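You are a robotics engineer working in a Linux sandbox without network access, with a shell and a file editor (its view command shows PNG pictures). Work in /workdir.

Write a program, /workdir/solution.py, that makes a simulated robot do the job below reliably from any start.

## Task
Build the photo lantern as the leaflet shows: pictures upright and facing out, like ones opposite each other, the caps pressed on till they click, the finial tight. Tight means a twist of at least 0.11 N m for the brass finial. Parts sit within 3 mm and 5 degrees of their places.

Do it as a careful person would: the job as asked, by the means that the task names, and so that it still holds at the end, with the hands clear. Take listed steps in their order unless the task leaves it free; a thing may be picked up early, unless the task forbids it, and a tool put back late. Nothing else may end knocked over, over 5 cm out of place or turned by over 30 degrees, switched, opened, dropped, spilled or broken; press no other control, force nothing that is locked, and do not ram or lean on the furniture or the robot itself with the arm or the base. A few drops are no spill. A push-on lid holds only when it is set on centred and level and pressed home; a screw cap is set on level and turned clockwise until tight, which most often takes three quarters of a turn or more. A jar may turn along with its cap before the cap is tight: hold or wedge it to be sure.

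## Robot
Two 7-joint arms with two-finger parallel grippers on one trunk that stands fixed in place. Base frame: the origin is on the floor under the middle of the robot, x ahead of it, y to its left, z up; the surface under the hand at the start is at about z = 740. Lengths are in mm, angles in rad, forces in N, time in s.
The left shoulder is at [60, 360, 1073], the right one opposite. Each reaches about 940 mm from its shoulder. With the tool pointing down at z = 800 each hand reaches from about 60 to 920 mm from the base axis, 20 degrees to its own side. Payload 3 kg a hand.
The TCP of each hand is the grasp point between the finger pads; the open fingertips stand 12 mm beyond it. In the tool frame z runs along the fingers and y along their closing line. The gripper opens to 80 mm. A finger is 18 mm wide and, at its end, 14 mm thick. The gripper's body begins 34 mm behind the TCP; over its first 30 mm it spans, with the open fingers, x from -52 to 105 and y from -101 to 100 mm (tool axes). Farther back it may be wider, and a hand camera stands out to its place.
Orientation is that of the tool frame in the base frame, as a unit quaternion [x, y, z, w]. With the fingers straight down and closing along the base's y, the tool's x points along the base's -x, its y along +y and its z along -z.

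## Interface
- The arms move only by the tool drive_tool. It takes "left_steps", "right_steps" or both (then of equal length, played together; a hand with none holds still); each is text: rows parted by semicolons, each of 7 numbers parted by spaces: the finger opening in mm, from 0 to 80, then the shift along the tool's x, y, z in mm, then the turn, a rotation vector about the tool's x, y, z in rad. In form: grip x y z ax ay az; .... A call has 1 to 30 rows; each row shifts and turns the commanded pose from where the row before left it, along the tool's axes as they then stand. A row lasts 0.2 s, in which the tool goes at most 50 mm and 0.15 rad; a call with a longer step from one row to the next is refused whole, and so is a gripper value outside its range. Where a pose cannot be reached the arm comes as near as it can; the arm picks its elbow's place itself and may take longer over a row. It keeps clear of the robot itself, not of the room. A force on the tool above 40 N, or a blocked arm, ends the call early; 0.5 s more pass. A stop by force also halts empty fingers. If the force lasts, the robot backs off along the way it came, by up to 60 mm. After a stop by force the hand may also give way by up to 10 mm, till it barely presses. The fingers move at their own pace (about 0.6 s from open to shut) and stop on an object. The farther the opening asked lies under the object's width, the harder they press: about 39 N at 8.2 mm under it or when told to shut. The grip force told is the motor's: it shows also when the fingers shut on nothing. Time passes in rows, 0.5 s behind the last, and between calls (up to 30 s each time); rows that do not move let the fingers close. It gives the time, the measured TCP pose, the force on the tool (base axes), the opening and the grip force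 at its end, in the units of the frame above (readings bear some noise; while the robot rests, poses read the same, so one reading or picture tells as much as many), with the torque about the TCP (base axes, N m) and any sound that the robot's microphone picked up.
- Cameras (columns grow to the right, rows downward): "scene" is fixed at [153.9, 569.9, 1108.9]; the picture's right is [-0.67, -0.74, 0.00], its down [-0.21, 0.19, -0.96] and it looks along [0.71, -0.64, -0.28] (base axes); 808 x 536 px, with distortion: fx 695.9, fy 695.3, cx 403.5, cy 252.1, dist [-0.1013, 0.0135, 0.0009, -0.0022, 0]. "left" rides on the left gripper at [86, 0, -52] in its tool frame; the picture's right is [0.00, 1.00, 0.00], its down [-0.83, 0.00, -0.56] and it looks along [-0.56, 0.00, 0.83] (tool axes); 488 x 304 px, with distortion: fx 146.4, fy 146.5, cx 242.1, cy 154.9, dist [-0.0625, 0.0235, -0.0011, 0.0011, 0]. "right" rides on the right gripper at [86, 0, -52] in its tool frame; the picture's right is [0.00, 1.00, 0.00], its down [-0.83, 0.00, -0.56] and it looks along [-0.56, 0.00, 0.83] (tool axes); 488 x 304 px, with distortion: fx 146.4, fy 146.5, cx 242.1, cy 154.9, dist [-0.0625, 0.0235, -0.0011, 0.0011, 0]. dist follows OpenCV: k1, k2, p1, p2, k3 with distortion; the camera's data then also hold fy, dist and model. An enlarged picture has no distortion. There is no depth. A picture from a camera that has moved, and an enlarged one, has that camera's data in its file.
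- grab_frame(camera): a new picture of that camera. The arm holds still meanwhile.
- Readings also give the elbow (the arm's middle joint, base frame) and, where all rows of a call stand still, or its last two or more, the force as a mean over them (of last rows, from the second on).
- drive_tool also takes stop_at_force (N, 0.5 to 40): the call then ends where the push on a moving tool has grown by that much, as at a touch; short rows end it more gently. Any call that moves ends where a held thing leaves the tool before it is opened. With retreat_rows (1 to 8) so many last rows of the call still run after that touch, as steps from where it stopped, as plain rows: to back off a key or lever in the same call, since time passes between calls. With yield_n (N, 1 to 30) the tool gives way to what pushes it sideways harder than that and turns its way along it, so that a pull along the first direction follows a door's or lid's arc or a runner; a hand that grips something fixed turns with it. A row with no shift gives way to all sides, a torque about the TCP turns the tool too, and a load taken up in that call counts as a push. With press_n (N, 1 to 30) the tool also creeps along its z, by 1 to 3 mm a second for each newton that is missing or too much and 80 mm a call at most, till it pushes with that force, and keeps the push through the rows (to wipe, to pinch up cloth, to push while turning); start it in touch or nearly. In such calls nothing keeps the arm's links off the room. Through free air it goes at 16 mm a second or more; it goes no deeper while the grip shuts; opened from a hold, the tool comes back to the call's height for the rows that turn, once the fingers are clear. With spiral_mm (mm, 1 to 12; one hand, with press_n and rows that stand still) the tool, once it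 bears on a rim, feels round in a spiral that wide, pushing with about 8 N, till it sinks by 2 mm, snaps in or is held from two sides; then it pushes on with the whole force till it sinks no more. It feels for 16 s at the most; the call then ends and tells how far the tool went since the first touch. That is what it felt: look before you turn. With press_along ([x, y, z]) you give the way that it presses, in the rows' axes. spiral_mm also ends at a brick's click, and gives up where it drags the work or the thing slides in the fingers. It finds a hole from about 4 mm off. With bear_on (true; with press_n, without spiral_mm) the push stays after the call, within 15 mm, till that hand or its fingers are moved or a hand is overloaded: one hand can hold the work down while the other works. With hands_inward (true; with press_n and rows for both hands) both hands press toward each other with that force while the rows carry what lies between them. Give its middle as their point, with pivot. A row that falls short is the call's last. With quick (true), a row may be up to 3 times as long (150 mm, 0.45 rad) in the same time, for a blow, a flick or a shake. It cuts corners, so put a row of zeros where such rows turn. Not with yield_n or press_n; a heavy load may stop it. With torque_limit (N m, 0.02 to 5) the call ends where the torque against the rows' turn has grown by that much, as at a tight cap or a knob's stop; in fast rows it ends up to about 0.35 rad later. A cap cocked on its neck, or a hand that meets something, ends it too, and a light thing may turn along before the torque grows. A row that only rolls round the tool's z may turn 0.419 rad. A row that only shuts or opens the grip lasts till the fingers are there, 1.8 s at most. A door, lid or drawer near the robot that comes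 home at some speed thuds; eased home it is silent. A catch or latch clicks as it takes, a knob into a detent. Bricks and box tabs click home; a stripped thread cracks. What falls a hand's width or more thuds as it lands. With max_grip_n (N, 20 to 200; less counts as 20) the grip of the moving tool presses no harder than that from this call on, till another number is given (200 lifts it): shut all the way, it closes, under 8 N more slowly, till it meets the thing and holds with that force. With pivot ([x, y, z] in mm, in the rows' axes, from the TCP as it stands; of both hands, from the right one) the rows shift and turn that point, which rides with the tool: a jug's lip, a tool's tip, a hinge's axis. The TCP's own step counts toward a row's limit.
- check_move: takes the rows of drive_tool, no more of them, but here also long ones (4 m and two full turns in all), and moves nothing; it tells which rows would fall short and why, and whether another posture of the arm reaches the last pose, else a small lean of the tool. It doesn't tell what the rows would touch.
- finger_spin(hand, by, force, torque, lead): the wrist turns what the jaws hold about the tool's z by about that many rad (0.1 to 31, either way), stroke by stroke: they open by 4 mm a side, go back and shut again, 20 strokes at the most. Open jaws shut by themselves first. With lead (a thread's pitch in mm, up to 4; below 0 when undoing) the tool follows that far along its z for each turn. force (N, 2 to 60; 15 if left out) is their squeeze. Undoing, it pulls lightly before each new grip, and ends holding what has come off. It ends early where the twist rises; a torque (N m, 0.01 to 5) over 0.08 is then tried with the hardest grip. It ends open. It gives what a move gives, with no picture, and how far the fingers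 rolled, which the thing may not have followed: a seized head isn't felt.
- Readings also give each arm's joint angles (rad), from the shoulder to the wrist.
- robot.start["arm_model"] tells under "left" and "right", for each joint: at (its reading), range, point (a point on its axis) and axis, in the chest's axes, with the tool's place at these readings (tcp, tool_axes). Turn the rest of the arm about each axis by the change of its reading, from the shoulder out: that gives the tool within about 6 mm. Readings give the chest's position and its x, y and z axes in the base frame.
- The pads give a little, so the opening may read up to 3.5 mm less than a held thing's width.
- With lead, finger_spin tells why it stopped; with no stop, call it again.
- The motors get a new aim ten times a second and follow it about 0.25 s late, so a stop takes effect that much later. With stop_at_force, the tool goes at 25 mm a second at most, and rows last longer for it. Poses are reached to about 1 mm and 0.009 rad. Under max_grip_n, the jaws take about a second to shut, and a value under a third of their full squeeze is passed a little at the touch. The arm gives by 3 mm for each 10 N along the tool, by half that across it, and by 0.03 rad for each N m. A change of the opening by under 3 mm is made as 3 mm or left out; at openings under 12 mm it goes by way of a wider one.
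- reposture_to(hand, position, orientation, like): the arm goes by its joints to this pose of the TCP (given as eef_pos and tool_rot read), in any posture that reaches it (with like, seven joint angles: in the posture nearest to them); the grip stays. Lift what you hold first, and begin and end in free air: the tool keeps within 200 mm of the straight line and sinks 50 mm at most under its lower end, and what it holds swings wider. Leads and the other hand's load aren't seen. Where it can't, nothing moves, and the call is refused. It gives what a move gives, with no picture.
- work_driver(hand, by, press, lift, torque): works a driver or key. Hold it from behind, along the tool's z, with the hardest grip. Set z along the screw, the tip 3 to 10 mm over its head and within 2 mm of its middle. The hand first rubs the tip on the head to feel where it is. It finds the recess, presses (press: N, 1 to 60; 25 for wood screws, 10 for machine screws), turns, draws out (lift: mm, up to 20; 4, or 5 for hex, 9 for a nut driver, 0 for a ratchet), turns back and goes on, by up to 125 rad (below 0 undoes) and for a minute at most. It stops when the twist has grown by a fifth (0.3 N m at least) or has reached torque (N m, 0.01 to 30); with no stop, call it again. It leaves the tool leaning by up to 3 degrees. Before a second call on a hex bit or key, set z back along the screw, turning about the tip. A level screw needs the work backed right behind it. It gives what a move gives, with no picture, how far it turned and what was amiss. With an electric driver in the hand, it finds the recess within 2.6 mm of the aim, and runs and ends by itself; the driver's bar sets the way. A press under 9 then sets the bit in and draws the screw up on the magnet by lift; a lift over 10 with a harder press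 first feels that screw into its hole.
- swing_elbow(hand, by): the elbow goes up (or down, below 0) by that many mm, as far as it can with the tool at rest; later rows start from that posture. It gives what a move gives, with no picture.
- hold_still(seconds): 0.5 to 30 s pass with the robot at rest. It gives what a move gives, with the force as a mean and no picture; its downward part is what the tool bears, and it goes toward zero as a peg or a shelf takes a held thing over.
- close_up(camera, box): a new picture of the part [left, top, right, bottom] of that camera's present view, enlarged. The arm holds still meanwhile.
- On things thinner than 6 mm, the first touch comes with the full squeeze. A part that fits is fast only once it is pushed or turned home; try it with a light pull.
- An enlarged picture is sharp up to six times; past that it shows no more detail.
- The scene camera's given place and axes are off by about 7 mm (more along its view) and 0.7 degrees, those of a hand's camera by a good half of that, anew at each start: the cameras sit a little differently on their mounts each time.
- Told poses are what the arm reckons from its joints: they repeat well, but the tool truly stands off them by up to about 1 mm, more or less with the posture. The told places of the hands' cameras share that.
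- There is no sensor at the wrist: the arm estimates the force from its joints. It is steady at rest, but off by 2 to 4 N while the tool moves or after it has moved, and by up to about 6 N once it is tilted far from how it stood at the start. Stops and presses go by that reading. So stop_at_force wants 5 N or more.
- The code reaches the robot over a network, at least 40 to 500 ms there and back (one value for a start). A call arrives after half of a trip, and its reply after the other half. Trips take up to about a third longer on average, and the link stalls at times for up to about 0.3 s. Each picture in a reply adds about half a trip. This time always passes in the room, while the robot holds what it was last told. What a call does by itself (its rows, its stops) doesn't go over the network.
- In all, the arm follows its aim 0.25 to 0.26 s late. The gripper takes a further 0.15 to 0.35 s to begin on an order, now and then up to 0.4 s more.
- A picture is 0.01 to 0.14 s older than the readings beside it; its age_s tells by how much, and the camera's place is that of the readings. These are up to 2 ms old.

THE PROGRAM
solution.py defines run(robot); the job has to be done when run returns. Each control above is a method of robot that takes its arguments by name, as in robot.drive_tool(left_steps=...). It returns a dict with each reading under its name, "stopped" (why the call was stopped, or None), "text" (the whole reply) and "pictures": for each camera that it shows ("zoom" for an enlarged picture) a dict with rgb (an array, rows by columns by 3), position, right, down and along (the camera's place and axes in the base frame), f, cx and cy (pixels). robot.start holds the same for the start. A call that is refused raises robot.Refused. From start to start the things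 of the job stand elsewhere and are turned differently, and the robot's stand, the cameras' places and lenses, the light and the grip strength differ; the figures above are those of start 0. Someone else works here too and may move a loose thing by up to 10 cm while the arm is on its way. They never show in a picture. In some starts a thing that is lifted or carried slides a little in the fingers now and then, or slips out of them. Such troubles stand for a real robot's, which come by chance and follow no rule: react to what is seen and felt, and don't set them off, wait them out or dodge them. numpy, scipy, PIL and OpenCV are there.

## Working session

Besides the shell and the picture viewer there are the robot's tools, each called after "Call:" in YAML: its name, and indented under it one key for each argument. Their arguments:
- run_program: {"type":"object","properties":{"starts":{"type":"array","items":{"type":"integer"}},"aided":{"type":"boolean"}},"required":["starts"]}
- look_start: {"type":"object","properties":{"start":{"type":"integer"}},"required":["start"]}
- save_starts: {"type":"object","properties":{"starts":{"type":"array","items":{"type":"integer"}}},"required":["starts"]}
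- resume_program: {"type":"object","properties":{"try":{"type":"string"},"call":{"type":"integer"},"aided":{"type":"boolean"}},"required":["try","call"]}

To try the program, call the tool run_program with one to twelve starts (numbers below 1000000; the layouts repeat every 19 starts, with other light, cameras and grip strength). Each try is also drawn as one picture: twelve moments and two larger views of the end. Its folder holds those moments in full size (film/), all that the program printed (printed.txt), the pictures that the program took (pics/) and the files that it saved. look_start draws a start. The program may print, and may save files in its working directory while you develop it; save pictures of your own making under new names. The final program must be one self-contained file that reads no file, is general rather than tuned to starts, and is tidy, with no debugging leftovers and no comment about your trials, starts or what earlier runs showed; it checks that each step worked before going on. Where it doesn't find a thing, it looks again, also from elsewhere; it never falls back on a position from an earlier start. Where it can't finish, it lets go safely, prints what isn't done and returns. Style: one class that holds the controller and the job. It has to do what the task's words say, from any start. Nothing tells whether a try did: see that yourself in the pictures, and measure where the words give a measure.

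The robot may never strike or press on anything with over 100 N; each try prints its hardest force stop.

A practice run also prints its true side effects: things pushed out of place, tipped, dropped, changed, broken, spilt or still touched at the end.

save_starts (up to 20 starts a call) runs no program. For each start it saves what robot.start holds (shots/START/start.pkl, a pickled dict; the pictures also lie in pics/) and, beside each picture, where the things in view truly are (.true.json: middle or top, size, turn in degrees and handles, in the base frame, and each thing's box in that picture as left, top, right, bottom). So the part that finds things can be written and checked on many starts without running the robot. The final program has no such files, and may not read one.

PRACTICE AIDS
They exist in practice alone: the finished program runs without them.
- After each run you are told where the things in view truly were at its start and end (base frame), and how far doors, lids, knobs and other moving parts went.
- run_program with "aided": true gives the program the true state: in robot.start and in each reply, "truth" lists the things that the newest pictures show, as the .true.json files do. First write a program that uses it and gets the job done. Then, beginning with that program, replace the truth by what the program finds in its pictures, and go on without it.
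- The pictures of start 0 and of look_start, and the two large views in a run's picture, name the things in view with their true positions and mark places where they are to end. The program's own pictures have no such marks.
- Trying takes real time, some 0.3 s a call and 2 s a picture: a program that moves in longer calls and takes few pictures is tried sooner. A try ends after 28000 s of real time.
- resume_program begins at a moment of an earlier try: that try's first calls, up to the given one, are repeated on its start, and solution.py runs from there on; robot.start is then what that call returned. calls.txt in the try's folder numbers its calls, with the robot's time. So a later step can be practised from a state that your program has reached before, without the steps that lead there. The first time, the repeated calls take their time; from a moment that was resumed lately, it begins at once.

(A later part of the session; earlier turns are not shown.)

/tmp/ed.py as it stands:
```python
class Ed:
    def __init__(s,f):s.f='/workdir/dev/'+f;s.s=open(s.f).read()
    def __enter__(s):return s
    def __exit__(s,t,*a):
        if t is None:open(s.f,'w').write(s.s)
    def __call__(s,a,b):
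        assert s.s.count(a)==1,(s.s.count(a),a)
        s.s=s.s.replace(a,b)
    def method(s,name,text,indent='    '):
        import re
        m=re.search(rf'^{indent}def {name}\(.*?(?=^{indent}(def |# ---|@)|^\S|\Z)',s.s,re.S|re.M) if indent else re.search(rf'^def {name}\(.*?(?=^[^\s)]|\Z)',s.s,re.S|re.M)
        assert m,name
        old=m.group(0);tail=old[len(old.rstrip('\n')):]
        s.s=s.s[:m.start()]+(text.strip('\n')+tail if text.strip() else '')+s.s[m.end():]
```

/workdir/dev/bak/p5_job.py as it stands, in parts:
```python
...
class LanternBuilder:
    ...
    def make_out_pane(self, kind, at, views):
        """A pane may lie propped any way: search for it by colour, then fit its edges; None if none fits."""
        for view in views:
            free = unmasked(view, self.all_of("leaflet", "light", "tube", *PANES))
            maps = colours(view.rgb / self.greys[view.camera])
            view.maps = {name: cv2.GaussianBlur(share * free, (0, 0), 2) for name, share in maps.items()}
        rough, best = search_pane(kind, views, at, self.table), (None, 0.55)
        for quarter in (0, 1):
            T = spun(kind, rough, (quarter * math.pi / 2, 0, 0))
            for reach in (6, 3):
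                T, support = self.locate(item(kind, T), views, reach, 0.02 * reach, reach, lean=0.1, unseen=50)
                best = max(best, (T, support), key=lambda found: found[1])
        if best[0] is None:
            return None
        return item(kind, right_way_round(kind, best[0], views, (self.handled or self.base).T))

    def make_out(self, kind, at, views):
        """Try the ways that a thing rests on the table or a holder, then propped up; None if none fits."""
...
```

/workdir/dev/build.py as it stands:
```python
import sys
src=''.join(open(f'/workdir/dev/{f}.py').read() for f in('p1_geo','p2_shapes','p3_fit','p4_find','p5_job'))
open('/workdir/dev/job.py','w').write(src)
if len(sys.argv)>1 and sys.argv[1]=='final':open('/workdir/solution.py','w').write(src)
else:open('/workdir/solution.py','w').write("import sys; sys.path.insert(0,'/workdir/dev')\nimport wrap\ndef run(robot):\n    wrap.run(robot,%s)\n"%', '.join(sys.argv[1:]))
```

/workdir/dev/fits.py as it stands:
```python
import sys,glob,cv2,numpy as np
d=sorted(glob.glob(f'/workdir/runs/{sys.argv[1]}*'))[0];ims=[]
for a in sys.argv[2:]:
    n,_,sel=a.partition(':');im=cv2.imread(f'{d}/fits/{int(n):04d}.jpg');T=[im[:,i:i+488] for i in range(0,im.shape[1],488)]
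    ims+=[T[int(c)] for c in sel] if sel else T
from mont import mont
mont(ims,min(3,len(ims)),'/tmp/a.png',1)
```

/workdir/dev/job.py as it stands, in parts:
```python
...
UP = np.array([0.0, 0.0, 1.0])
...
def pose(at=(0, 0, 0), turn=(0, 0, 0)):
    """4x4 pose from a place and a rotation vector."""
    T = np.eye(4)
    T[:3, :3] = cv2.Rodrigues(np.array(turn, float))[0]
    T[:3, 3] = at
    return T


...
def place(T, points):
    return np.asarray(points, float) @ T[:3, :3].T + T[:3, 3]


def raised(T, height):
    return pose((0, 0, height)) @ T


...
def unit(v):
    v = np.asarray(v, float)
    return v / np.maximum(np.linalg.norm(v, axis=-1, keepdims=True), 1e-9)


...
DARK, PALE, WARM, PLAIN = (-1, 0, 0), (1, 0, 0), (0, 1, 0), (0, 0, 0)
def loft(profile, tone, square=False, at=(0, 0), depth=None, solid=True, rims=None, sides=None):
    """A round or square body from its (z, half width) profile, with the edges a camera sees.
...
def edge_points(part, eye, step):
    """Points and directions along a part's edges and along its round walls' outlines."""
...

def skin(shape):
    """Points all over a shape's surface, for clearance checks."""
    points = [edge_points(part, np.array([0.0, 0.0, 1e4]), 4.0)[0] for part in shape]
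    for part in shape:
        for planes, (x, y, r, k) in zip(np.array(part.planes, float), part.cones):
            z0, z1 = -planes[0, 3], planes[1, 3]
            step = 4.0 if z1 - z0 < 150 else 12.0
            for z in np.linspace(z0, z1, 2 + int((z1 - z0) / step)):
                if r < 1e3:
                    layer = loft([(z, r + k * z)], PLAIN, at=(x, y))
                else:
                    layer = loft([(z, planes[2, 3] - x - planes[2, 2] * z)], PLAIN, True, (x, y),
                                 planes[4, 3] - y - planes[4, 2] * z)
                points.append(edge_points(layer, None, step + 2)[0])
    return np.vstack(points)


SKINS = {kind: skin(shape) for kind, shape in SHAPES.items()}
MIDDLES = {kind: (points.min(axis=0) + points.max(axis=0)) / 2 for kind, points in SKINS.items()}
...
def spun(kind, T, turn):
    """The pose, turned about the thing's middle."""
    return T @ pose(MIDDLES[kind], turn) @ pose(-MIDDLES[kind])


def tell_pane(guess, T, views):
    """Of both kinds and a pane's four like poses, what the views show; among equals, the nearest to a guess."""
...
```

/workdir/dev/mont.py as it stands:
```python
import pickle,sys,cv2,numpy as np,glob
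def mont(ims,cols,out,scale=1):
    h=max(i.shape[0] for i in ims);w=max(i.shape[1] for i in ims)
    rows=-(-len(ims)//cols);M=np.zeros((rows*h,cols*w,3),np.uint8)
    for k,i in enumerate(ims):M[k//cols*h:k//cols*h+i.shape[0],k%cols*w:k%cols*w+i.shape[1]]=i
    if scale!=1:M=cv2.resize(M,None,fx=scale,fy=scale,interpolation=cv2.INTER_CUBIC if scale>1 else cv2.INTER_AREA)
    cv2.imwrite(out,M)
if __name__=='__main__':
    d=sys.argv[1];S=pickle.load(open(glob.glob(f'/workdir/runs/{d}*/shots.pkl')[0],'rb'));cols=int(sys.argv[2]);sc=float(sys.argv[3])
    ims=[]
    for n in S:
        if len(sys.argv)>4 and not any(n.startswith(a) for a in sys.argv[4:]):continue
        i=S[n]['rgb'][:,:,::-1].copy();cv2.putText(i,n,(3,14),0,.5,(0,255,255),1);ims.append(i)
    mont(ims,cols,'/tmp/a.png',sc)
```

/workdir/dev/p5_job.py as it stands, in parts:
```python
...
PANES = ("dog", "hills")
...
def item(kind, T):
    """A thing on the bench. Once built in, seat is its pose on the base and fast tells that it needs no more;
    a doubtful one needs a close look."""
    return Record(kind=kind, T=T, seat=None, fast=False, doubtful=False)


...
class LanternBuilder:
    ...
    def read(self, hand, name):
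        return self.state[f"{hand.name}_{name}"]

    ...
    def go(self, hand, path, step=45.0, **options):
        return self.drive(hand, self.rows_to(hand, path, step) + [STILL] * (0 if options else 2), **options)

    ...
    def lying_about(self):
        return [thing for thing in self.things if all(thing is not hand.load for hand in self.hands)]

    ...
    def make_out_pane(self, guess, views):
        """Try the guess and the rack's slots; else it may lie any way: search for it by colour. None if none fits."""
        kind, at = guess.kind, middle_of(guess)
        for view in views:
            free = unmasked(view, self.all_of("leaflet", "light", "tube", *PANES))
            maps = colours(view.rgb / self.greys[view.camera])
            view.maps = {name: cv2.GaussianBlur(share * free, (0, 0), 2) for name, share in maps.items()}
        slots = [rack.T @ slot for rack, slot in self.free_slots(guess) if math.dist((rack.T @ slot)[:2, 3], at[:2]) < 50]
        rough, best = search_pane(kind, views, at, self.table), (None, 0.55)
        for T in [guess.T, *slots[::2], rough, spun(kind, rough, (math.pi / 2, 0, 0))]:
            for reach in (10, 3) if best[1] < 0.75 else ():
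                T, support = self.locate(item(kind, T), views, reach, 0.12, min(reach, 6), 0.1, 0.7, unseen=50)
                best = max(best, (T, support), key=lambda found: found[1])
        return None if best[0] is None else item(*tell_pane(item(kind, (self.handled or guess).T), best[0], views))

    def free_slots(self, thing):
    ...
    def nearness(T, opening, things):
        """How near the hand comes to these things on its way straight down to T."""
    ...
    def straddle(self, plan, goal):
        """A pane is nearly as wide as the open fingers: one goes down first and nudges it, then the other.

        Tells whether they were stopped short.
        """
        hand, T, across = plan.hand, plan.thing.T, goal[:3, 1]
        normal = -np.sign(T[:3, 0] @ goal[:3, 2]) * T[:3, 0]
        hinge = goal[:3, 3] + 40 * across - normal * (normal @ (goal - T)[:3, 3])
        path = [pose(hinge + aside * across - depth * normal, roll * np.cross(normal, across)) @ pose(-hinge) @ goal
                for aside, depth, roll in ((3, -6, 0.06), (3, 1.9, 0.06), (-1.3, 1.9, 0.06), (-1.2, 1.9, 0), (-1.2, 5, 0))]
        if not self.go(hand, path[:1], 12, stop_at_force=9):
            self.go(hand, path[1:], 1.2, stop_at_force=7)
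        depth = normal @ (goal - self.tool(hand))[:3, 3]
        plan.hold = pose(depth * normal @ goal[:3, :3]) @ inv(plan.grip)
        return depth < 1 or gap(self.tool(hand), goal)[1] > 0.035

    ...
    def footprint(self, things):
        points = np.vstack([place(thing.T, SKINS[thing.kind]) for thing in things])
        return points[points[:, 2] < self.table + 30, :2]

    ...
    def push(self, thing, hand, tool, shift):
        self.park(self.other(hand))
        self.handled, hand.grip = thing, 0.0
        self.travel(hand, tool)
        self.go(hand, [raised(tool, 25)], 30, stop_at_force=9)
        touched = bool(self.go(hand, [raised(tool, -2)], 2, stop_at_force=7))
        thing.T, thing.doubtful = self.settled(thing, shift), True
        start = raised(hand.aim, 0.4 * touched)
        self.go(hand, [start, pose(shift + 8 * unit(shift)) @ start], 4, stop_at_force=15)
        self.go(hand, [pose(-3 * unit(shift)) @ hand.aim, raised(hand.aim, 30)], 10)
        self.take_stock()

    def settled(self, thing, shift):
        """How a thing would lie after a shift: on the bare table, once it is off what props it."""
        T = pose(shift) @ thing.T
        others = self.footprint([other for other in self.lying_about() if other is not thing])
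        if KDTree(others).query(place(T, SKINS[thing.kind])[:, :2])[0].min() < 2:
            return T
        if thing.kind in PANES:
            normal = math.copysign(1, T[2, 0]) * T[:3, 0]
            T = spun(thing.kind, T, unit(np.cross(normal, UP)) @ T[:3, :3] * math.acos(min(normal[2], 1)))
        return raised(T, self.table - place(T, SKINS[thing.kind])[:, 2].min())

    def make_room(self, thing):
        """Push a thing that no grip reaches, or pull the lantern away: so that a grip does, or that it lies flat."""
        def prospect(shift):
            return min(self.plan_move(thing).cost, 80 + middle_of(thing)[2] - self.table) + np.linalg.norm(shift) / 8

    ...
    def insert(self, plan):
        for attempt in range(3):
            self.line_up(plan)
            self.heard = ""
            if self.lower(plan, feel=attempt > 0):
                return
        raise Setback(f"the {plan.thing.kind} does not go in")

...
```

```bash
cd /workdir/dev && cat sum.sh; grep -E "SETUP|WAY|REPORT|MADE|  if |push|leant|GIVEUP" ../runs/038_start101/log.txt | cut -c1-200
```

```text
#!/bin/bash
# sum.sh RUN [N]
for d in /workdir/runs/$1*; do echo "--- $(basename $d)"; grep -E "^(DROP|MADE OUT|SETUP|REPORT|WAY|END|Traceback|GIVEUP)" $d/log.txt | sed -E 's/([0-9]{3})\.[0-9]* /\1 /g; s/\.[0-9]* *\]/]/g; s/ +/ /g; s/REPORT Setback: //; s/MADE OUT/SAW/; s/ str [0-9]+ bend [0-9]+//g; s/ face \[[^]]*\]//; s/ \([0-9]+s\)//; s/ [0-9]+s$//; s/\| call /#/; s/call /#/' | cut -c1-170 | head -${2:-40}; done
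MADE OUT hills at [783.29 109.45 791.3 ] call 709 hills [832.04 117.07 753.43] face [ 0.   -0.32  0.95] lean 90 head 2 sup 0.83 fit105 2s
SETUP none hills
  if [834.  62. 741.] base [707.  34.]: inf
  if [854.  67. 741.] base [707.  34.]: inf
  if [833.  82. 741.] base [707.  34.]: inf
  if [846.  85. 741.] base [707.  34.]: inf
  if [833.  97. 741.] base [707.  34.]: inf
  if [840.  99. 741.] base [707.  34.]: inf
  if [847. 103. 741.] base [707.  34.]: inf
  if [857.  93. 741.] base [707.  34.]: inf
  if [872.  79. 741.] base [707.  34.]: inf
  if [851. 110. 753.] base [707.  34.]: inf
  if [865. 105. 741.] base [707.  34.]: inf
  if [883.  97. 741.] base [707.  34.]: inf
  if [832. 117. 753.] base [672. -27.]: inf
  if [832. 117. 753.] base [695. -35.]: inf
  if [832. 117. 753.] base [673.   5.]: inf
  if [832. 117. 753.] base [684.  -5.]: inf
  if [832. 117. 753.] base [699. -10.]: inf
  if [832. 117. 753.] base [688.  18.]: inf
SETUP push hills left at [837.35 174.8  776.71] yaw 0 tilt 10 by [  0.54 -19.99   0.  ]
#710 t1111.3 l travel<push n25  p[837.2,174.1,899.5] F[-0.9,0.8,-0.2] Mz0.02 w0.0/17.0 q1.15,0.13  
#711 t1112.9 l raise_elbow<travel<push<push<make_room n1 {'by': 100} p[837.3,173.9,899.7] F[-1.9,0.0,-0.7] Mz-0.11 w0.0/17.3 q1.15,0.20  {'left hand out of reach, approached as far as the arm can': 'r
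#712 t1114.2 l raise_elbow<travel<push n2  p[837.2,173.8,899.6] F[-1.9,0.0,-0.7] Mz-0.09 w0.0/17.2 q1.15,0.20  
#713 t1119.1 l push<push n4 {'stop_at_force': 9} p[837.0,175.1,801.9] F[-3.3,0.5,0.3] Mz-0.21 w0.0/17.2 q1.11,0.20  
#714 t1122.8 l push<push n14 {'stop_at_force': 7} p[837.6,175.2,775.9] F[-3.1,0.7,6.0] Mz-0.16 w0.0/17.4 q1.08,0.20  
#715 t1125.2 l push<push n8 {'stop_at_force': 15} p[838.4,147.5,776.1] F[-4.4,3.5,4.5] Mz-0.26 w0.0/17.3 q1.00,0.24  
#716 t1127.6 l push<push n7  p[838.1,147.1,804.7] F[-0.7,0.4,0.7] Mz-0.1 w0.0/17.2 q1.04,0.24  
MADE OUT hills at [832.58  97.07 741.5 ] call 742 hills [831.06  90.72 753.22] face [-0.01 -0.31  0.95] lean 90 head -0 sup 0.83 fit108 2s
SETUP none hills
  if [845.  76. 741.] base [707.  34.]: inf
  if [870.  52. 741.] base [707.  34.]: inf
  if [831.  91. 753.] base [672. -26.]: inf
  if [831.  91. 753.] base [665.  19.]: inf
  if [831.  91. 753.] base [672.   5.]: inf
  if [831.  91. 753.] base [662.  34.]: inf
  if [831.  91. 753.] base [695. -35.]: inf
  if [831.  91. 753.] base [684.  -5.]: inf
WAY base [-42.29 -15.39   0.  ]
MADE OUT hills at [831.06  90.72 753.22] call 784 hills [831.    90.68 753.16] face [-0.01 -0.31  0.95] lean 90 head -0 sup 0.84 fit111 1s
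SETUP none hills
  if [831.  36. 741.] base [675.   7.]: inf
  if [810.  40. 741.] base [675.   7.]: 43
  if [852.  40. 741.] base [675.   7.]: inf
  if [830.   6. 741.] base [675.   7.]: inf
  if [863.  12. 741.] base [675.   7.]: inf
  if [856.  66. 741.] base [675.   7.]: inf
  if [845.  76. 741.] base [675.   7.]: inf
  if [870.  52. 741.] base [675.   7.]: inf
  if [849.  83. 753.] base [675.   7.]: inf
  if [863.  77. 741.] base [675.   7.]: inf
  if [851.  91. 753.] base [675.   7.]: inf
  if [882.  69. 741.] base [675.   7.]: inf
  if [831.  91. 753.] base [653. -32.]: inf
  if [831.  91. 753.] base [667. -37.]: inf
  if [831.  91. 753.] base [663. -14.]: inf
  if [831.  91. 753.] base [671. -17.]: inf
  if [831.  91. 753.] base [683. -37.]: inf
SETUP push hills left at [860.54 149.91 777.35] yaw 0 tilt 20 by [-21.37 -50.68   0.  ]
#785 t1290.8 l travel<push n26  p[860.8,150.5,900.3] F[-3.3,0.7,2.0] Mz-0.03 w0.0/14.3 q1.16,0.20  
#786 t1295.7 l push<push n4 {'stop_at_force': 9} p[860.8,150.3,802.2] F[-2.5,2.6,1.5] Mz-0.29 w0.0/14.6 q1.09,0.21  
#787 t1299.5 l push<push n14 {'stop_at_force': 7} p[860.5,149.8,775.4] F[-3.4,1.7,1.2] Mz-0.16 w0.0/14.2 q1.04,0.22  
#788 t1303.8 l push<push n17 {'stop_at_force': 15} p[836.3,92.0,774.7] F[-4.4,1.4,0.2] Mz-0.02 w0.0/14.5 q1.09,0.30  
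#789 t1306.1 l push<push n7  p[836.7,92.5,805.6] F[-3.4,2.1,-0.8] Mz0.01 w0.0/14.8 q1.14,0.29  
MADE OUT hills at [809.62  40.   741.5 ] call 819 hills [827.46  77.13 741.54] face [0.   0.01 1.  ] lean 90 head -2 sup 0.74 fit112 2s
SETUP hills left cost 44.0 yaw -2 tilt -0 at [794.53  78.54 754.34] str 707 bend 0 > yaw -120 tilt 0 at [656.5  308.58 754.2 ] str 523 bend 0 lean 90 None (0s)
REPORT Setback: the hand does not get down to the hills. | call 826
MADE OUT hills at [827.28  77.22 741.92] call 854 hills [827.65  76.95 741.62] face [0.01 0.   1.  ] lean 91 head -2 sup 0.78 fit115 2s
SETUP hills left cost 45.7 yaw -182 tilt 1 at [794.85  78.35 754.76] str 710 bend 0 > yaw 60 tilt 0 at [656.5  308.58 754.2 ] str 523 bend 0 lean 90 None (0s)
REPORT Setback: the hand does not get down to the hills. | call 860
MADE OUT hills at [827.37  76.69 741.68] call 886 hills [827.74  76.86 741.24] face [0.01 0.   1.  ] lean 91 head -2 sup 0.78 fit118 1s
SETUP hills left cost 53.1 yaw -2 tilt -1 at [794.9   78.21 754.27] str 710 bend 0 > yaw -120 tilt 0 at [656.5  308.58 754.2 ] str 523 bend 0 lean 90 None (0s)
REPORT Setback: the hand does not get down to the hills. | call 893
MADE OUT hills at [827.6   76.87 741.94] call 921 hills [827.68  76.83 741.47] face [ 0.01 -0.    1.  ] lean 91 head -2 sup 0.75 fit121 1s
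SETUP none hills
  if [813.  63. 741.] base [675.   7.]: inf
  if [846.  68. 741.] base [675.   7.]: inf
  if [859.  62. 741.] base [675.   7.]: inf
  if [848.  76. 741.] base [675.   7.]: inf
  if [828.  77. 741.] base [653. -32.]: 42
  if [828.  77. 741.] base [667. -37.]: 42
  if [828.  77. 741.] base [663. -15.]: 42
  if [828.  77. 741.] base [671. -18.]: 42
  if [828.  77. 741.] base [683. -37.]: 42
WAY base [-12.5  -21.65   0.  ]
MADE OUT hills at [827.68  76.83 741.47] call 956 hills [827.77  76.78 741.23] face [ 0.01 -0.    1.  ] lean 91 head -2 sup 0.77 fit124 2s
SETUP none hills
  if [802.  53. 741.] base [660.  -1.]: 40
  if [813.  63. 741.] base [660.  -1.]: inf
  if [846.  68. 741.] base [660.  -1.]: inf
  if [860.  62. 741.] base [660.  -1.]: inf
  if [848.  76. 741.] base [660.  -1.]: inf
  if [847.  84. 741.] base [660.  -1.]: 43
  if [863.  75. 741.] base [660.  -1.]: 45
  if [828.  77. 741.] base [656. -26.]: 42
SETUP push hills left at [887.06 128.82 754.76] yaw -210 tilt -30 by [-25.72 -23.73   0.  ]
#957 t1682.5 l travel<push n9  p[887.0,129.2,900.1] F[-2.8,2.0,-0.1] Mz-0.1 w0.0/15.8 q1.11,-3.37  
#958 t1684.0 l raise_elbow<travel<push<push<make_room n1 {'by': 100} p[886.9,128.7,900.4] F[-1.9,1.7,-0.3] Mz-0.14 w0.0/15.9 q1.11,-3.52  {'left hand out of reach, approached as far as the arm can': '
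#959 t1685.3 l raise_elbow<travel<push n2  p[886.9,129.1,900.1] F[-1.2,2.5,-0.5] Mz-0.19 w0.0/15.6 q1.11,-3.52  
#960 t1691.0 l push<push n5 {'stop_at_force': 9} p[886.8,128.7,779.6] F[-3.8,2.5,0.7] Mz-0.13 w0.0/15.2 q0.94,-3.48  
#961 t1694.8 l push<push n14 {'stop_at_force': 7} p[887.1,129.0,755.5] F[-6.3,3.8,5.2] Mz-0.09 w0.0/15.2 q0.86,-3.48  
#962 t1698.1 l push<push n12 {'stop_at_force': 15} p[856.9,102.0,755.5] F[-1.4,6.9,3.7] Mz-0.27 w0.0/16.4 q1.10,-3.37  
#963 t1700.5 l push<push n7  p[855.7,99.5,782.2] F[-3.3,2.6,-0.7] Mz-0.02 w0.0/15.2 q1.16,-3.35  
MADE OUT hills at [802.05  53.05 741.5 ] call 990 hills [806.11  66.88 741.67] face [ 0.02 -0.    1.  ] lean 91 head 2 sup 0.76 fit125 1s
SETUP none hills
  if [788.  59. 741.] base [660.  -1.]: 39
  if [825.  60. 741.] base [660.  -1.]: 42
  if [839.  54. 741.] base [660.  -1.]: 42
  if [806.  67. 742.] base [656. -25.]: inf
SETUP push hills left at [868.77  95.33 754.89] yaw -195 tilt -40 by [-18.25  -8.18   0.  ]
#991 t1776.6 l travel<push n9  p[868.2,95.9,901.0] F[-2.2,1.7,-0.7] Mz-0.13 w0.0/18.2 q1.31,-2.73  
#992 t1782.3 l push<push n5 {'stop_at_force': 9} p[868.8,95.4,780.4] F[-3.5,2.3,0.0] Mz-0.23 w0.0/17.3 q1.12,-2.71  
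#993 t1786.1 l push<push n14 {'stop_at_force': 7} p[869.6,95.9,755.6] F[-5.5,2.8,4.5] Mz-0.04 w0.0/18.1 q1.05,-2.71  
#994 t1788.8 l push<push n9 {'stop_at_force': 15} p[846.5,85.3,755.8] F[2.4,3.9,4.1] Mz-0.17 w0.0/18.0 q1.20,-2.62  
#995 t1791.1 l push<push n7  p[843.5,84.3,782.7] F[-3.9,3.5,0.7] Mz-0.32 w0.0/17.8 q1.27,-2.61  
MADE OUT hills at [787.86  58.7  741.5 ] call 1024 hills [799.72  63.37 741.22] face [-0.01 -0.01  1.  ] lean 89 head 2 sup 0.78 fit126 2s
SETUP hills left cost 41.9 yaw 2 tilt 1 at [766.59  62.1  753.51] str 686 bend 0 > yaw -120 tilt 0 at [656.5  308.58 754.2 ] str 523 bend 0 lean 90 None (0s)
REPORT Setback: the hand does not get down to the hills. | call 1031
GIVEUP hills
REPORT The lantern is built. | call 1034
```

```bash
cd /workdir/dev && grep -E "^#(82[0-7]|102[5-9]|103[01]) |^  fit11[34]|^  fit12[78]" ../runs/038_start101/log.txt | cut -c1-250; grep -A1 -E "^#(82[4-6]|103[01]) " ../runs/038_start101/log.txt | grep TEXT | cut -c1-300
```

```text
#820 t1382.0 l travel<reach_for n30  p[791.5,73.3,897.6] F[-1.9,1.0,0.9] Mz0.0 w80.2/0.0 q0.94,-0.67  
#821 t1386.1 l travel<reach_for n16  p[794.6,78.9,896.8] F[-1.7,0.9,-2.0] Mz0.03 w80.2/0.0 q0.94,0.28  
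  fit113 locate<follow 0.76 l0.76/152 thing=[ 1.02 -0.25  0.04 -0.    0.   -0.53]
#823 t1389.2 l reach_for<grasp n7  p[795.9,78.8,766.1] F[-2.4,1.2,-2.0] Mz-0.06 w80.2/0.0 q0.84,0.28  
  fit114 locate<follow 0.99 l0.99/148 l1.00/292 thing=[-1.19  0.33  0.34  0.    0.   -4.73]
#825 t1391.0 l straddle<reach_for n1 {'stop_at_force': 9} p[795.1,82.8,764.3] F[0.4,1.6,1.8] Mz-0.03 w80.2/0.1 q0.91,0.23  
#826 t1392.7 l straddle<reach_for n17 {'stop_at_force': 7} p[794.8,82.8,764.1] F[-0.5,0.9,3.8] Mz0.1 w80.2/0.1 q0.91,0.23 stopped in row 4 (left hand): the force on the tool changed by as much as was asked; the c 
#827 t1395.0 l back_off<back_off n7  p[794.7,83.3,783.9] F[-2.3,1.1,1.1] Mz-0.14 w80.2/0.1 q0.94,0.23  
#1025 t1846.5 l travel<reach_for n30  p[774.7,64.3,898.0] F[-2.0,1.7,1.4] Mz0.0 w79.4/0.2 q1.09,-0.59  
#1026 t1850.6 l travel<reach_for n16  p[767.4,61.9,896.7] F[-2.8,2.2,0.2] Mz-0.01 w79.4/0.1 q1.14,0.37  
  fit127 locate<follow 0.76 l0.76/141 thing=[ 1.51  0.3   0.08 -0.   -0.    1.79]
#1028 t1853.6 l reach_for<grasp n7  p[767.4,62.1,765.0] F[-2.4,0.3,1.4] Mz0.01 w79.4/0.0 q1.08,0.37  
  fit128 locate<follow 0.78 l0.79/141 l0.78/253 thing=[-0.45 -0.07  0.07 -0.   -0.   -2.15]
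#1030 t1855.5 l straddle<reach_for n1 {'stop_at_force': 9} p[767.2,66.1,761.3] F[-2.8,1.9,0.2] Mz-0.24 w79.4/0.1 q1.13,0.32  
#1031 t1859.7 l straddle<reach_for n17 {'stop_at_force': 7} p[767.1,61.4,753.1] F[-1.3,2.8,2.6] Mz-0.16 w79.4/0.0 q1.06,0.37 stopped in row 17 (left hand): the force on the tool changed by as much as was asked; the  
```

```bash
cd /workdir/dev && grep -E "^STOCK" ../runs/038_start101/log.txt | grep -oE "(base|rack)\([^)]*\)" | tr '\n' ' '; grep -E "locate<trace" ../runs/038_start101/log.txt | cut -c1-120 | head -30; ls ../runs/038_start101/film | tr '\n' ' '
```

```text
base(707,34,740,-7|0.00) rack(790,229,748,-1|0.00) base(675,7,740,-21|0.00) rack(790,230,748,-1|0.00) base(675,7,740,-21|0.00) rack(786,227,749,-3|0.00) base(675,7,740,-21|0.00) rack(786,227,749,-3|0.00) base(675,7,740,-21|0.00) rack(786,228,749,-3|0.00) base(675,7,740,-21|0.00) rack(786,228,749,-3|0.00) base(660,-1,740,-11|0.00) rack(786,228,749,-3|0.00) base(660,-1,740,-11|0.00) rack(786,228,749,-3|0.00) base(660,-1,740,-10|0.00) rack(786,228,749,-3|0.00)   fit106 locate<trace 0.37 l0.36/11 l0.07/40 l0.00/25 l0.55/11 l0.25/20 l0.00/11 r0.00/0 r0.00/0 r0.33/15 r0.00/0 r0.00/
  fit107 locate<trace 0.65 l0.42/12 l0.33/40 l0.33/24 l0.64/11 l0.80/20 l1.00/11 r0.00/0 r0.00/0 r0.87/15 r0.00/0 r0.00/
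  fit108 locate<trace 0.65 l0.42/12 l0.33/40 l0.33/24 l0.64/11 l0.80/20 l1.00/11 r0.00/0 r0.00/0 r0.87/15 r0.00/0 r0.00/
  fit111 locate<trace 0.81 l0.91/46 l0.35/37 l0.33/24 l1.00/72 l1.00/17 l1.00/11 r0.00/0 r0.00/0 r0.70/23 r0.00/0 r0.00/
  fit112 locate<trace 0.77 l0.67/12 l0.40/40 l0.38/24 l1.00/10 l1.00/22 l1.00/11 r0.00/0 r0.86/7 r0.68/25 r0.00/0 r0.00/
  fit115 locate<trace 0.79 l0.67/12 l0.45/40 l0.42/24 l1.00/10 l1.00/22 l1.00/11 r0.00/0 r1.00/6 r0.79/24 r0.00/0 r0.00/
  fit118 locate<trace 0.80 l0.73/11 l0.40/40 l0.33/24 l1.00/10 l1.00/22 l1.00/11 r0.00/0 r1.00/6 r0.92/24 r0.00/0 r0.00/
  fit121 locate<trace 0.80 l0.67/12 l0.50/40 l0.54/24 l1.00/10 l1.00/22 l1.00/11 r0.00/0 r1.00/6 r0.71/24 r0.00/0 r0.00/
  fit124 locate<trace 0.78 l0.73/11 l0.50/40 l0.54/24 l1.00/10 l1.00/20 l1.00/11 r0.00/0 r0.82/17 r0.73/30 r0.00/0 r0.00
  fit125 locate<trace 0.77 l0.67/12 l0.53/40 l0.50/24 l1.00/10 l1.00/21 l1.00/11 r0.00/0 r0.83/18 r0.58/33 r0.00/0 r0.00
  fit126 locate<trace 0.75 l0.67/12 l0.50/40 l0.50/24 l1.00/10 l0.95/22 l1.00/11 r0.00/0 r0.88/17 r0.59/32 r0.00/0 r0.00
00_1073s.png 01_1131s.png 02_1193s.png 03_1259s.png 04_1349s.png 05_1437s.png 06_1437s.png 07_1516s.png 08_1602s.png 09_1691s.png 10_1782s.png 11_1869s.png 
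```

View /workdir/runs/038_start101/film.png

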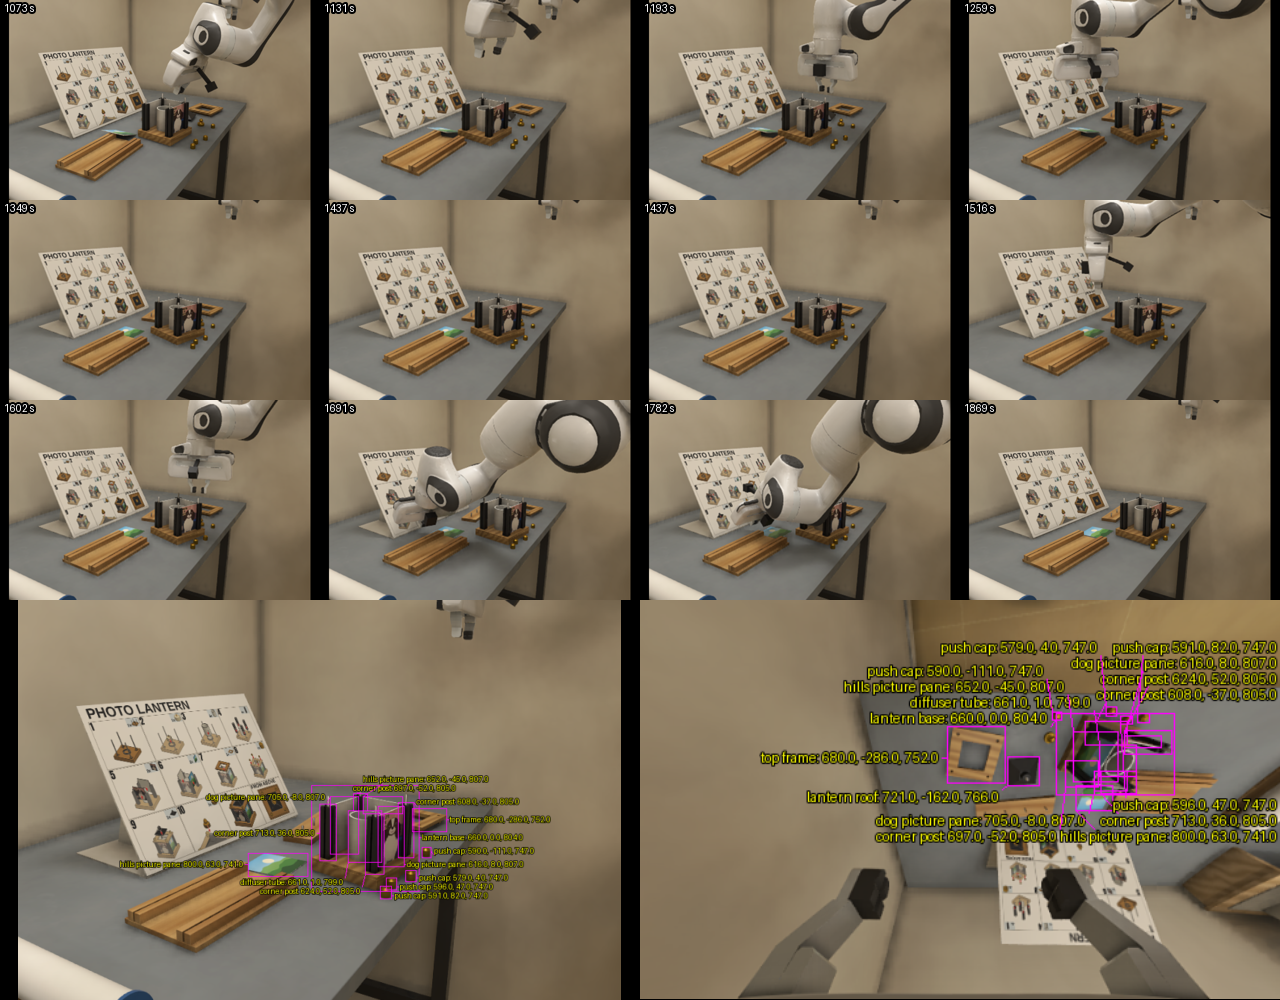

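```bash
cd /workdir/dev && cat > /tmp/e1.py <<'E'
import sys;sys.path.insert(0,'/tmp')
from ed import Ed
with Ed('p2_shapes.py' if 'def skin' in open('p2_shapes.py').read() else 'p1_geo.py') as e:
    e.method('skin','''def skin(shape):
    """Points all over a shape's surface, for clearance checks."""
    points = [edge_points(part, np.array([0.0, 0.0, 1e4]), 4.0)[0] for part in shape]
    for part in shape:
        for planes, (x, y, r, k) in zip(np.array(part.planes, float), part.cones):
            z0, z1 = -planes[0, 3], planes[1, 3]
            step = 4.0 if z1 - z0 < 150 else 12.0
            for z in np.linspace(z0, z1, 2 + int((z1 - z0) / step)):
                if r < 1e3:
                    layers = [loft([(z, r + k * z)], PLAIN, at=(x, y))]
                else:
                    halves = planes[[2, 4], 3] - (x, y) - planes[[2, 4], 2] * z
                    insets = np.arange(0, max(halves.min() - 8, 1) if z == z1 else 1, 12)
                    layers = [loft([(z, halves[0] - inset)], PLAIN, True, (x, y), halves[1] - inset) for inset in insets]
                points += [edge_points(layer, None, step + 2)[0] for layer in layers]
    return np.vstack(points)
''',indent='')
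with Ed('p5_job.py') as e:
    e('''        touched = bool(self.go(hand, [raised(tool, -2)], 2, stop_at_force=7))
        thing.T, thing.doubtful = self.settled(thing, shift), True
        start = raised(hand.aim, 0.4 * touched)
        self.go(hand, [start, pose(shift + 8 * unit(shift)) @ start], 4, stop_at_force=15)
''','''        start = raised(hand.aim, 0.7) if self.go(hand, [raised(tool, -5)], 2, stop_at_force=7) else tool
        lead = self.nearness(start, 0, [thing]) + 3
        thing.T, thing.doubtful = self.settled(thing, shift), True
        self.go(hand, [start])
        self.go(hand, [pose(shift + lead * unit(shift)) @ start], 4, stop_at_force=15)
''')
    e('''        start = raised(hand.aim, 0.7) if self.go(hand, [raised(tool, -5)], 2, stop_at_force=7) else tool
''','''        touched = self.go(hand, [raised(tool, -5)], 2, stop_at_force=7)
        start = raised(hand.aim, 0.7) if touched else tool
''')
    e.method('settled','''    def settled(self, thing, shift):
        """How a thing would lie after a shift: on the bare table, once it is off what props it."""
        T = pose(shift) @ thing.T
        others = self.footprint([other for other in self.lying_about() if other is not thing])
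        if KDTree(others).query(place(T, SKINS[thing.kind])[:, :2])[0].min() < 2:
            return T
        return self.on_table(thing.kind, T)

    def on_table(self, kind, T):
        """The pose, let down on the table; a pane lies flat there."""
        if kind in PANES:
            normal = math.copysign(1, T[2, 0]) * T[:3, 0]
            T = spun(kind, T, unit(np.cross(normal, UP)) @ T[:3, :3] * math.acos(min(normal[2], 1)))
        return raised(T, self.table - place(T, SKINS[kind])[:, 2].min())
''')
    e('''        return None if best[0] is None else item(*tell_pane(item(kind, (self.handled or guess).T), best[0], views))
''','''        if best[0] is None:
            return None
        kind, T = tell_pane(item(kind, (self.handled or guess).T), best[0], views)
        return item(kind, self.on_table(kind, T) if place(T, MIDDLES[kind])[2] < self.table + 3 else T)
''')
    e('return depth < 1 or gap','return depth < 0.6 or gap')
E
python3 /tmp/e1.py && python3 build.py "{101:('033',699,'hills'),106:('033',518,'post'),104:('033',149,'tube'),116:('033',149,'tube'),15:('033',981,'cap')}"; python3 -c "
import job;print({k:len(v) for k,v in job.SKINS.items()})"; cat /tmp/virt0.txt
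```

```text
{'base': 2796, 'light': 275, 'tube': 676, 'post': 440, 'pane': 808, 'frame': 1152, 'cap': 120, 'roof': 944, 'finial': 192, 'rack': 3528, 'board': 308, 'leaflet': 1782, 'dog': 808, 'hills': 808}
0 6 3 9 6 5 4 10 6 6 6 4 6 7 6 6 4 6
2 5 3 4 5 3 4 7 9 7 5 4 6 6 7 6 3 5
5 5 3 6 8 6 4 6 7 6 6 4 6 6 7 6 3 5
7 6 3 12 5 4 3 7 6 6 5 4 6 6 7 7 3 5 base[-35  20]
9 5 3 5 5 5 4 6 8 5 7 4 6 6 6 6 3 5
11 5 3 6 3 5 3 8 9 9 5 4 6 6 6 6 3 5
13 5 3 6 5 4 4 7 6 6 6 4 6 6 6 6 3 5
15 6 3 6 7 4 4 9 10 6 10 4 7 7 6 6 4 7 hills[-40   0]
17 5 3 7 4 4 3 7 6 6 5 4 7 6 6 9 3 5 hills[-40   0]
```

Call:
resume_program:
  try: "033_start101"
  call: 699

```text
start 101: the program ran to its end; ended at 1456 s after 197 calls; force stops 0; side effects: none; picture: runs/039_start101/film.png
truly, at the start (base frame, mm): lantern base middle [707.0, 35.0, 804.0], turned -97.0 degrees; battery tea light middle [680.0, 176.0, 760.0], turned -168.0 degrees; diffuser tube middle [671.0, 267.0, 775.0], turned -169.0 degrees; top frame middle [680.0, -286.0, 752.0], turned -99.0 degrees; lantern roof middle [721.0, -162.0, 766.0], turned -84.0 degrees; corner post middle [827.0, -78.0, 798.0], turned -84.0 degrees; dog picture pane middle [742.0, 308.0, 791.0], turned -89.0 degrees; corner post middle [833.0, -134.0, 798.0], turned -84.0 degrees; hills picture pane middle [745.0, 196.0, 791.0], turned -89.0 degrees; corner post middle [839.0, -190.0, 798.0], turned -84.0 degrees; dog picture pane middle [835.0, 198.0, 791.0], turned -89.0 degrees; corner post middle [845.0, -245.0, 798.0], turned -84.0 degrees; hills picture pane middle [832.0, 310.0, 791.0], turned -89.0 degrees; push cap middle [591.0, 82.0, 747.0], turned 161.0 degrees; push cap middle [596.0, 47.0, 747.0],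 turned 152.0 degrees; push cap middle [579.0, 4.0, 747.0], turned 161.0 degrees
truly, at the end (base frame, mm): lantern base middle [676.0, 5.0, 804.0], turned -100.0 degrees; diffuser tube middle [677.0, 6.0, 799.0], turned 121.0 degrees; top frame middle [680.0, -286.0, 752.0], turned -99.0 degrees; lantern roof middle [721.0, -162.0, 766.0], turned -84.0 degrees; corner post middle [728.0, 42.0, 805.0], turned -99.0 degrees; dog picture pane middle [721.0, -2.0, 807.0], turned 80.0 degrees; corner post middle [624.0, -32.0, 805.0], turned -11.0 degrees; hills picture pane middle [831.0, 106.0, 741.0], turned -89.0 degrees; corner post middle [640.0, 57.0, 805.0], turned -11.0 degrees; dog picture pane middle [632.0, 13.0, 807.0], turned -100.0 degrees; corner post middle [713.0, -47.0, 805.0], turned -10.0 degrees; hills picture pane middle [668.0, -40.0, 807.0], turned -9.0 degrees; push cap middle [591.0, 82.0, 747.0], turned 161.0 degrees; push cap middle [596.0, 47.0, 747.0], turned 152.0 degrees; push cap middle [579.0, 4.0, 747.0], turned 161.0 degrees; push cap middle [590.0, -111.0, 747.0], turned 174.0 degrees
gave up hills
The lantern is built.
```

```bash
cd /workdir/dev && grep -E "SETUP|WAY|REPORT|MADE|push<|leant|GIVEUP|Trace" ../runs/039_start101/log.txt | grep -v travel | cut -c1-170
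```

```text
MADE OUT hills at [783.29 109.45 791.3 ] call 709 hills [831.95 117.11 753.59] face [ 0.   -0.32  0.95] lean 90 head 2 sup 0.84 fit105 2s
SETUP none hills
SETUP push hills left at [837.26 174.85 776.94] yaw 0 tilt 10 by [  0.55 -19.99   0.  ]
#714 t1121.5 l push<push n4 {'stop_at_force': 9} p[837.4,176.0,801.9] F[-1.8,1.5,-0.5] Mz-0.04 w0.0/17.1 q1.11,0.20  
#715 t1125.6 l push<push n15 {'stop_at_force': 7} p[837.2,175.0,776.2] F[-2.3,1.9,1.0] Mz-0.2 w0.0/17.6 q1.08,0.21 stopped in row 15 (left hand): the force on the tool ch
#716 t1127.2 l push<push n3  p[836.7,175.7,777.0] F[-0.6,0.3,0.7] Mz-0.14 w0.0/17.3 q1.09,0.21  
#717 t1129.7 l push<push n8 {'stop_at_force': 15} p[837.2,147.1,776.6] F[-2.3,1.8,-0.1] Mz-0.01 w0.0/17.3 q1.01,0.25  
#718 t1132.0 l push<push n7  p[837.7,146.8,807.3] F[-2.1,2.5,0.1] Mz-0.11 w0.0/17.2 q1.05,0.25  
MADE OUT hills at [832.5   97.11 741.5 ] call 744 hills [832.26 106.15 741.5 ] face [0. 0. 1.] lean 90 head 1 sup 0.77 fit106 1s
SETUP none hills
WAY base [-34.47 -28.93   0.  ]
MADE OUT hills at [832.26 106.15 741.5 ] call 784 hills [832.43 106.06 741.5 ] face [-0. -0.  1.] lean 90 head 1 sup 0.77 fit109 1s
SETUP hills left cost 43.4 yaw 1 tilt 20 at [865.42 106.76 756.58] str 710 bend 0 > yaw -105 tilt 20 at [631.46 308.12 756.58] str 515 bend 0 lean 90 None (0s)
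REPORT Setback: the hand does not get down to the hills. | call 790
MADE OUT hills at [833.04 106.06 741.48] call 818 hills [832.27 106.17 741.5 ] face [-0. -0.  1.] lean 90 head 1 sup 0.76 fit112 1s
SETUP hills left cost 43.7 yaw -179 tilt -35 at [865.26 106.86 757.28] str 685 bend 0 > yaw 60 tilt -35 at [623.5  251.42 757.28] str 552 bend 0 lean 90 None (0s)
#823 t1322.1 l straddle<reach_for n1 {'stop_at_force': 9} p[864.5,105.8,768.3] F[-2.7,2.6,0.8] Mz-0.32 w80.2/0.0 q1.08,-2.29 stopped in row 1 (left hand): the arm was blo
    TEXT the left forearm leant on something, up to 11 N | stops so far: 1 | stopped in row 1 (left hand): the arm was blocked (forearm on something outside); the command
REPORT Setback: the hand does not get down to the hills. | call 823
MADE OUT hills at [831.19 106.13 741.61] call 851 hills [832.44 106.32 741.5 ] face [ 0. -0.  1.] lean 90 head 1 sup 0.72 fit115 1s
SETUP hills left cost 44.4 yaw -179 tilt -20 at [865.43 107.01 756.58] str 710 bend 0 > yaw 60 tilt -20 at [623.5  251.42 756.58] str 525 bend 0 lean 90 None (0s)
REPORT Setback: the hand does not get down to the hills. | call 857
MADE OUT hills at [831.48 106.2  741.39] call 885 hills [832.33 106.11 741.5 ] face [-0. -0.  1.] lean 90 head 1 sup 0.74 fit118 1s
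SETUP hills left cost 51.3 yaw 1 tilt 20 at [865.33 106.75 756.58] str 710 bend 0 > yaw -105 tilt 20 at [631.46 308.12 756.58] str 515 bend 0 lean 90 None (0s)
REPORT Setback: the hand does not get down to the hills. | call 893
GIVEUP hills
REPORT The lantern is built. | call 896
```

```bash
cd /workdir/dev && grep -E "^#(78[5-9]|790|82[0-3]|85[5-7]|89[0-3]) |^STOCK" ../runs/039_start101/log.txt | cut -c1-330 | sed -E 's/STOCK.*(base\([^)]*\)).*(rack\([^)]*\)).*/\1 \2/' | cut -c1-230; python3 fits.py 039_start101 110 111
```

```text
base(707,34,740,-7|0.00) rack(786,253,748,2|0.00)
base(676,5,740,-10|0.00) rack(787,252,749,2|0.00)
#785 t1261.6 l travel<reach_for n26  p[865.2,106.1,900.9] F[-2.8,0.3,0.5] Mz-0.08 w80.2/0.0 q1.01,0.39  
#787 t1264.6 l reach_for<grasp n7  p[864.4,106.6,768.0] F[-3.1,1.5,0.0] Mz-0.06 w80.2/0.0 q0.85,0.41  
#789 t1266.4 l straddle<reach_for n1 {'stop_at_force': 9} p[866.1,111.1,765.2] F[-1.6,3.1,0.0] Mz-0.35 w80.2/0.1 q0.87,0.37  
#790 t1269.7 l straddle<reach_for n17 {'stop_at_force': 7} p[866.1,108.3,757.9] F[-2.6,3.9,0.4] Mz-0.25 w80.2/0.0 q0.83,0.39 stopped in row 12 (left hand): the force on the tool changed by as much as was asked; the  
base(676,5,740,-10|0.00) rack(787,253,749,2|0.00)
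#821 t1320.1 l reach_for<grasp n7  p[863.8,106.6,769.2] F[-2.1,1.3,0.0] Mz-0.19 w80.2/0.1 q1.09,-2.30  
#823 t1322.1 l straddle<reach_for n1 {'stop_at_force': 9} p[864.5,105.8,768.3] F[-2.7,2.6,0.8] Mz-0.32 w80.2/0.0 q1.08,-2.29 stopped in row 1 (left hand): the arm was blocked (forearm on something outside); the comm {'the left for
base(676,4,740,-10|0.00) rack(787,253,749,2|0.00)
#856 t1377.4 l straddle<reach_for n1 {'stop_at_force': 9} p[864.7,103.6,765.5] F[-3.1,2.5,-1.1] Mz-0.17 w80.2/0.0 q0.73,-2.58  {'stops so far': 1}
#857 t1380.6 l straddle<reach_for n17 {'stop_at_force': 7} p[864.4,106.0,758.0] F[-2.9,3.0,3.2] Mz-0.31 w79.8/0.0 q0.72,-2.58 stopped in row 12 (left hand): the force on the tool changed by as much as was asked; the  {'stops so fa
base(676,4,740,-10|0.00) rack(786,253,749,2|0.00)
#890 t1441.3 l reach_for<grasp n7  p[864.0,106.7,768.4] F[-1.3,0.3,2.5] Mz-0.08 w80.2/0.1 q0.84,0.37  {'stops so far': 1}
#892 t1443.1 l straddle<reach_for n1 {'stop_at_force': 9} p[866.0,110.3,765.6] F[-2.1,2.3,-1.2] Mz-0.17 w80.2/0.1 q0.86,0.34  {'stops so far': 1}
#893 t1446.5 l straddle<reach_for n17 {'stop_at_force': 7} p[865.7,107.7,757.8] F[-3.4,2.5,1.2] Mz-0.1 w79.8/0.0 q0.82,0.35 stopped in row 12 (left hand): the force on the tool changed by as much as was asked; the  {'stops so far'
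```

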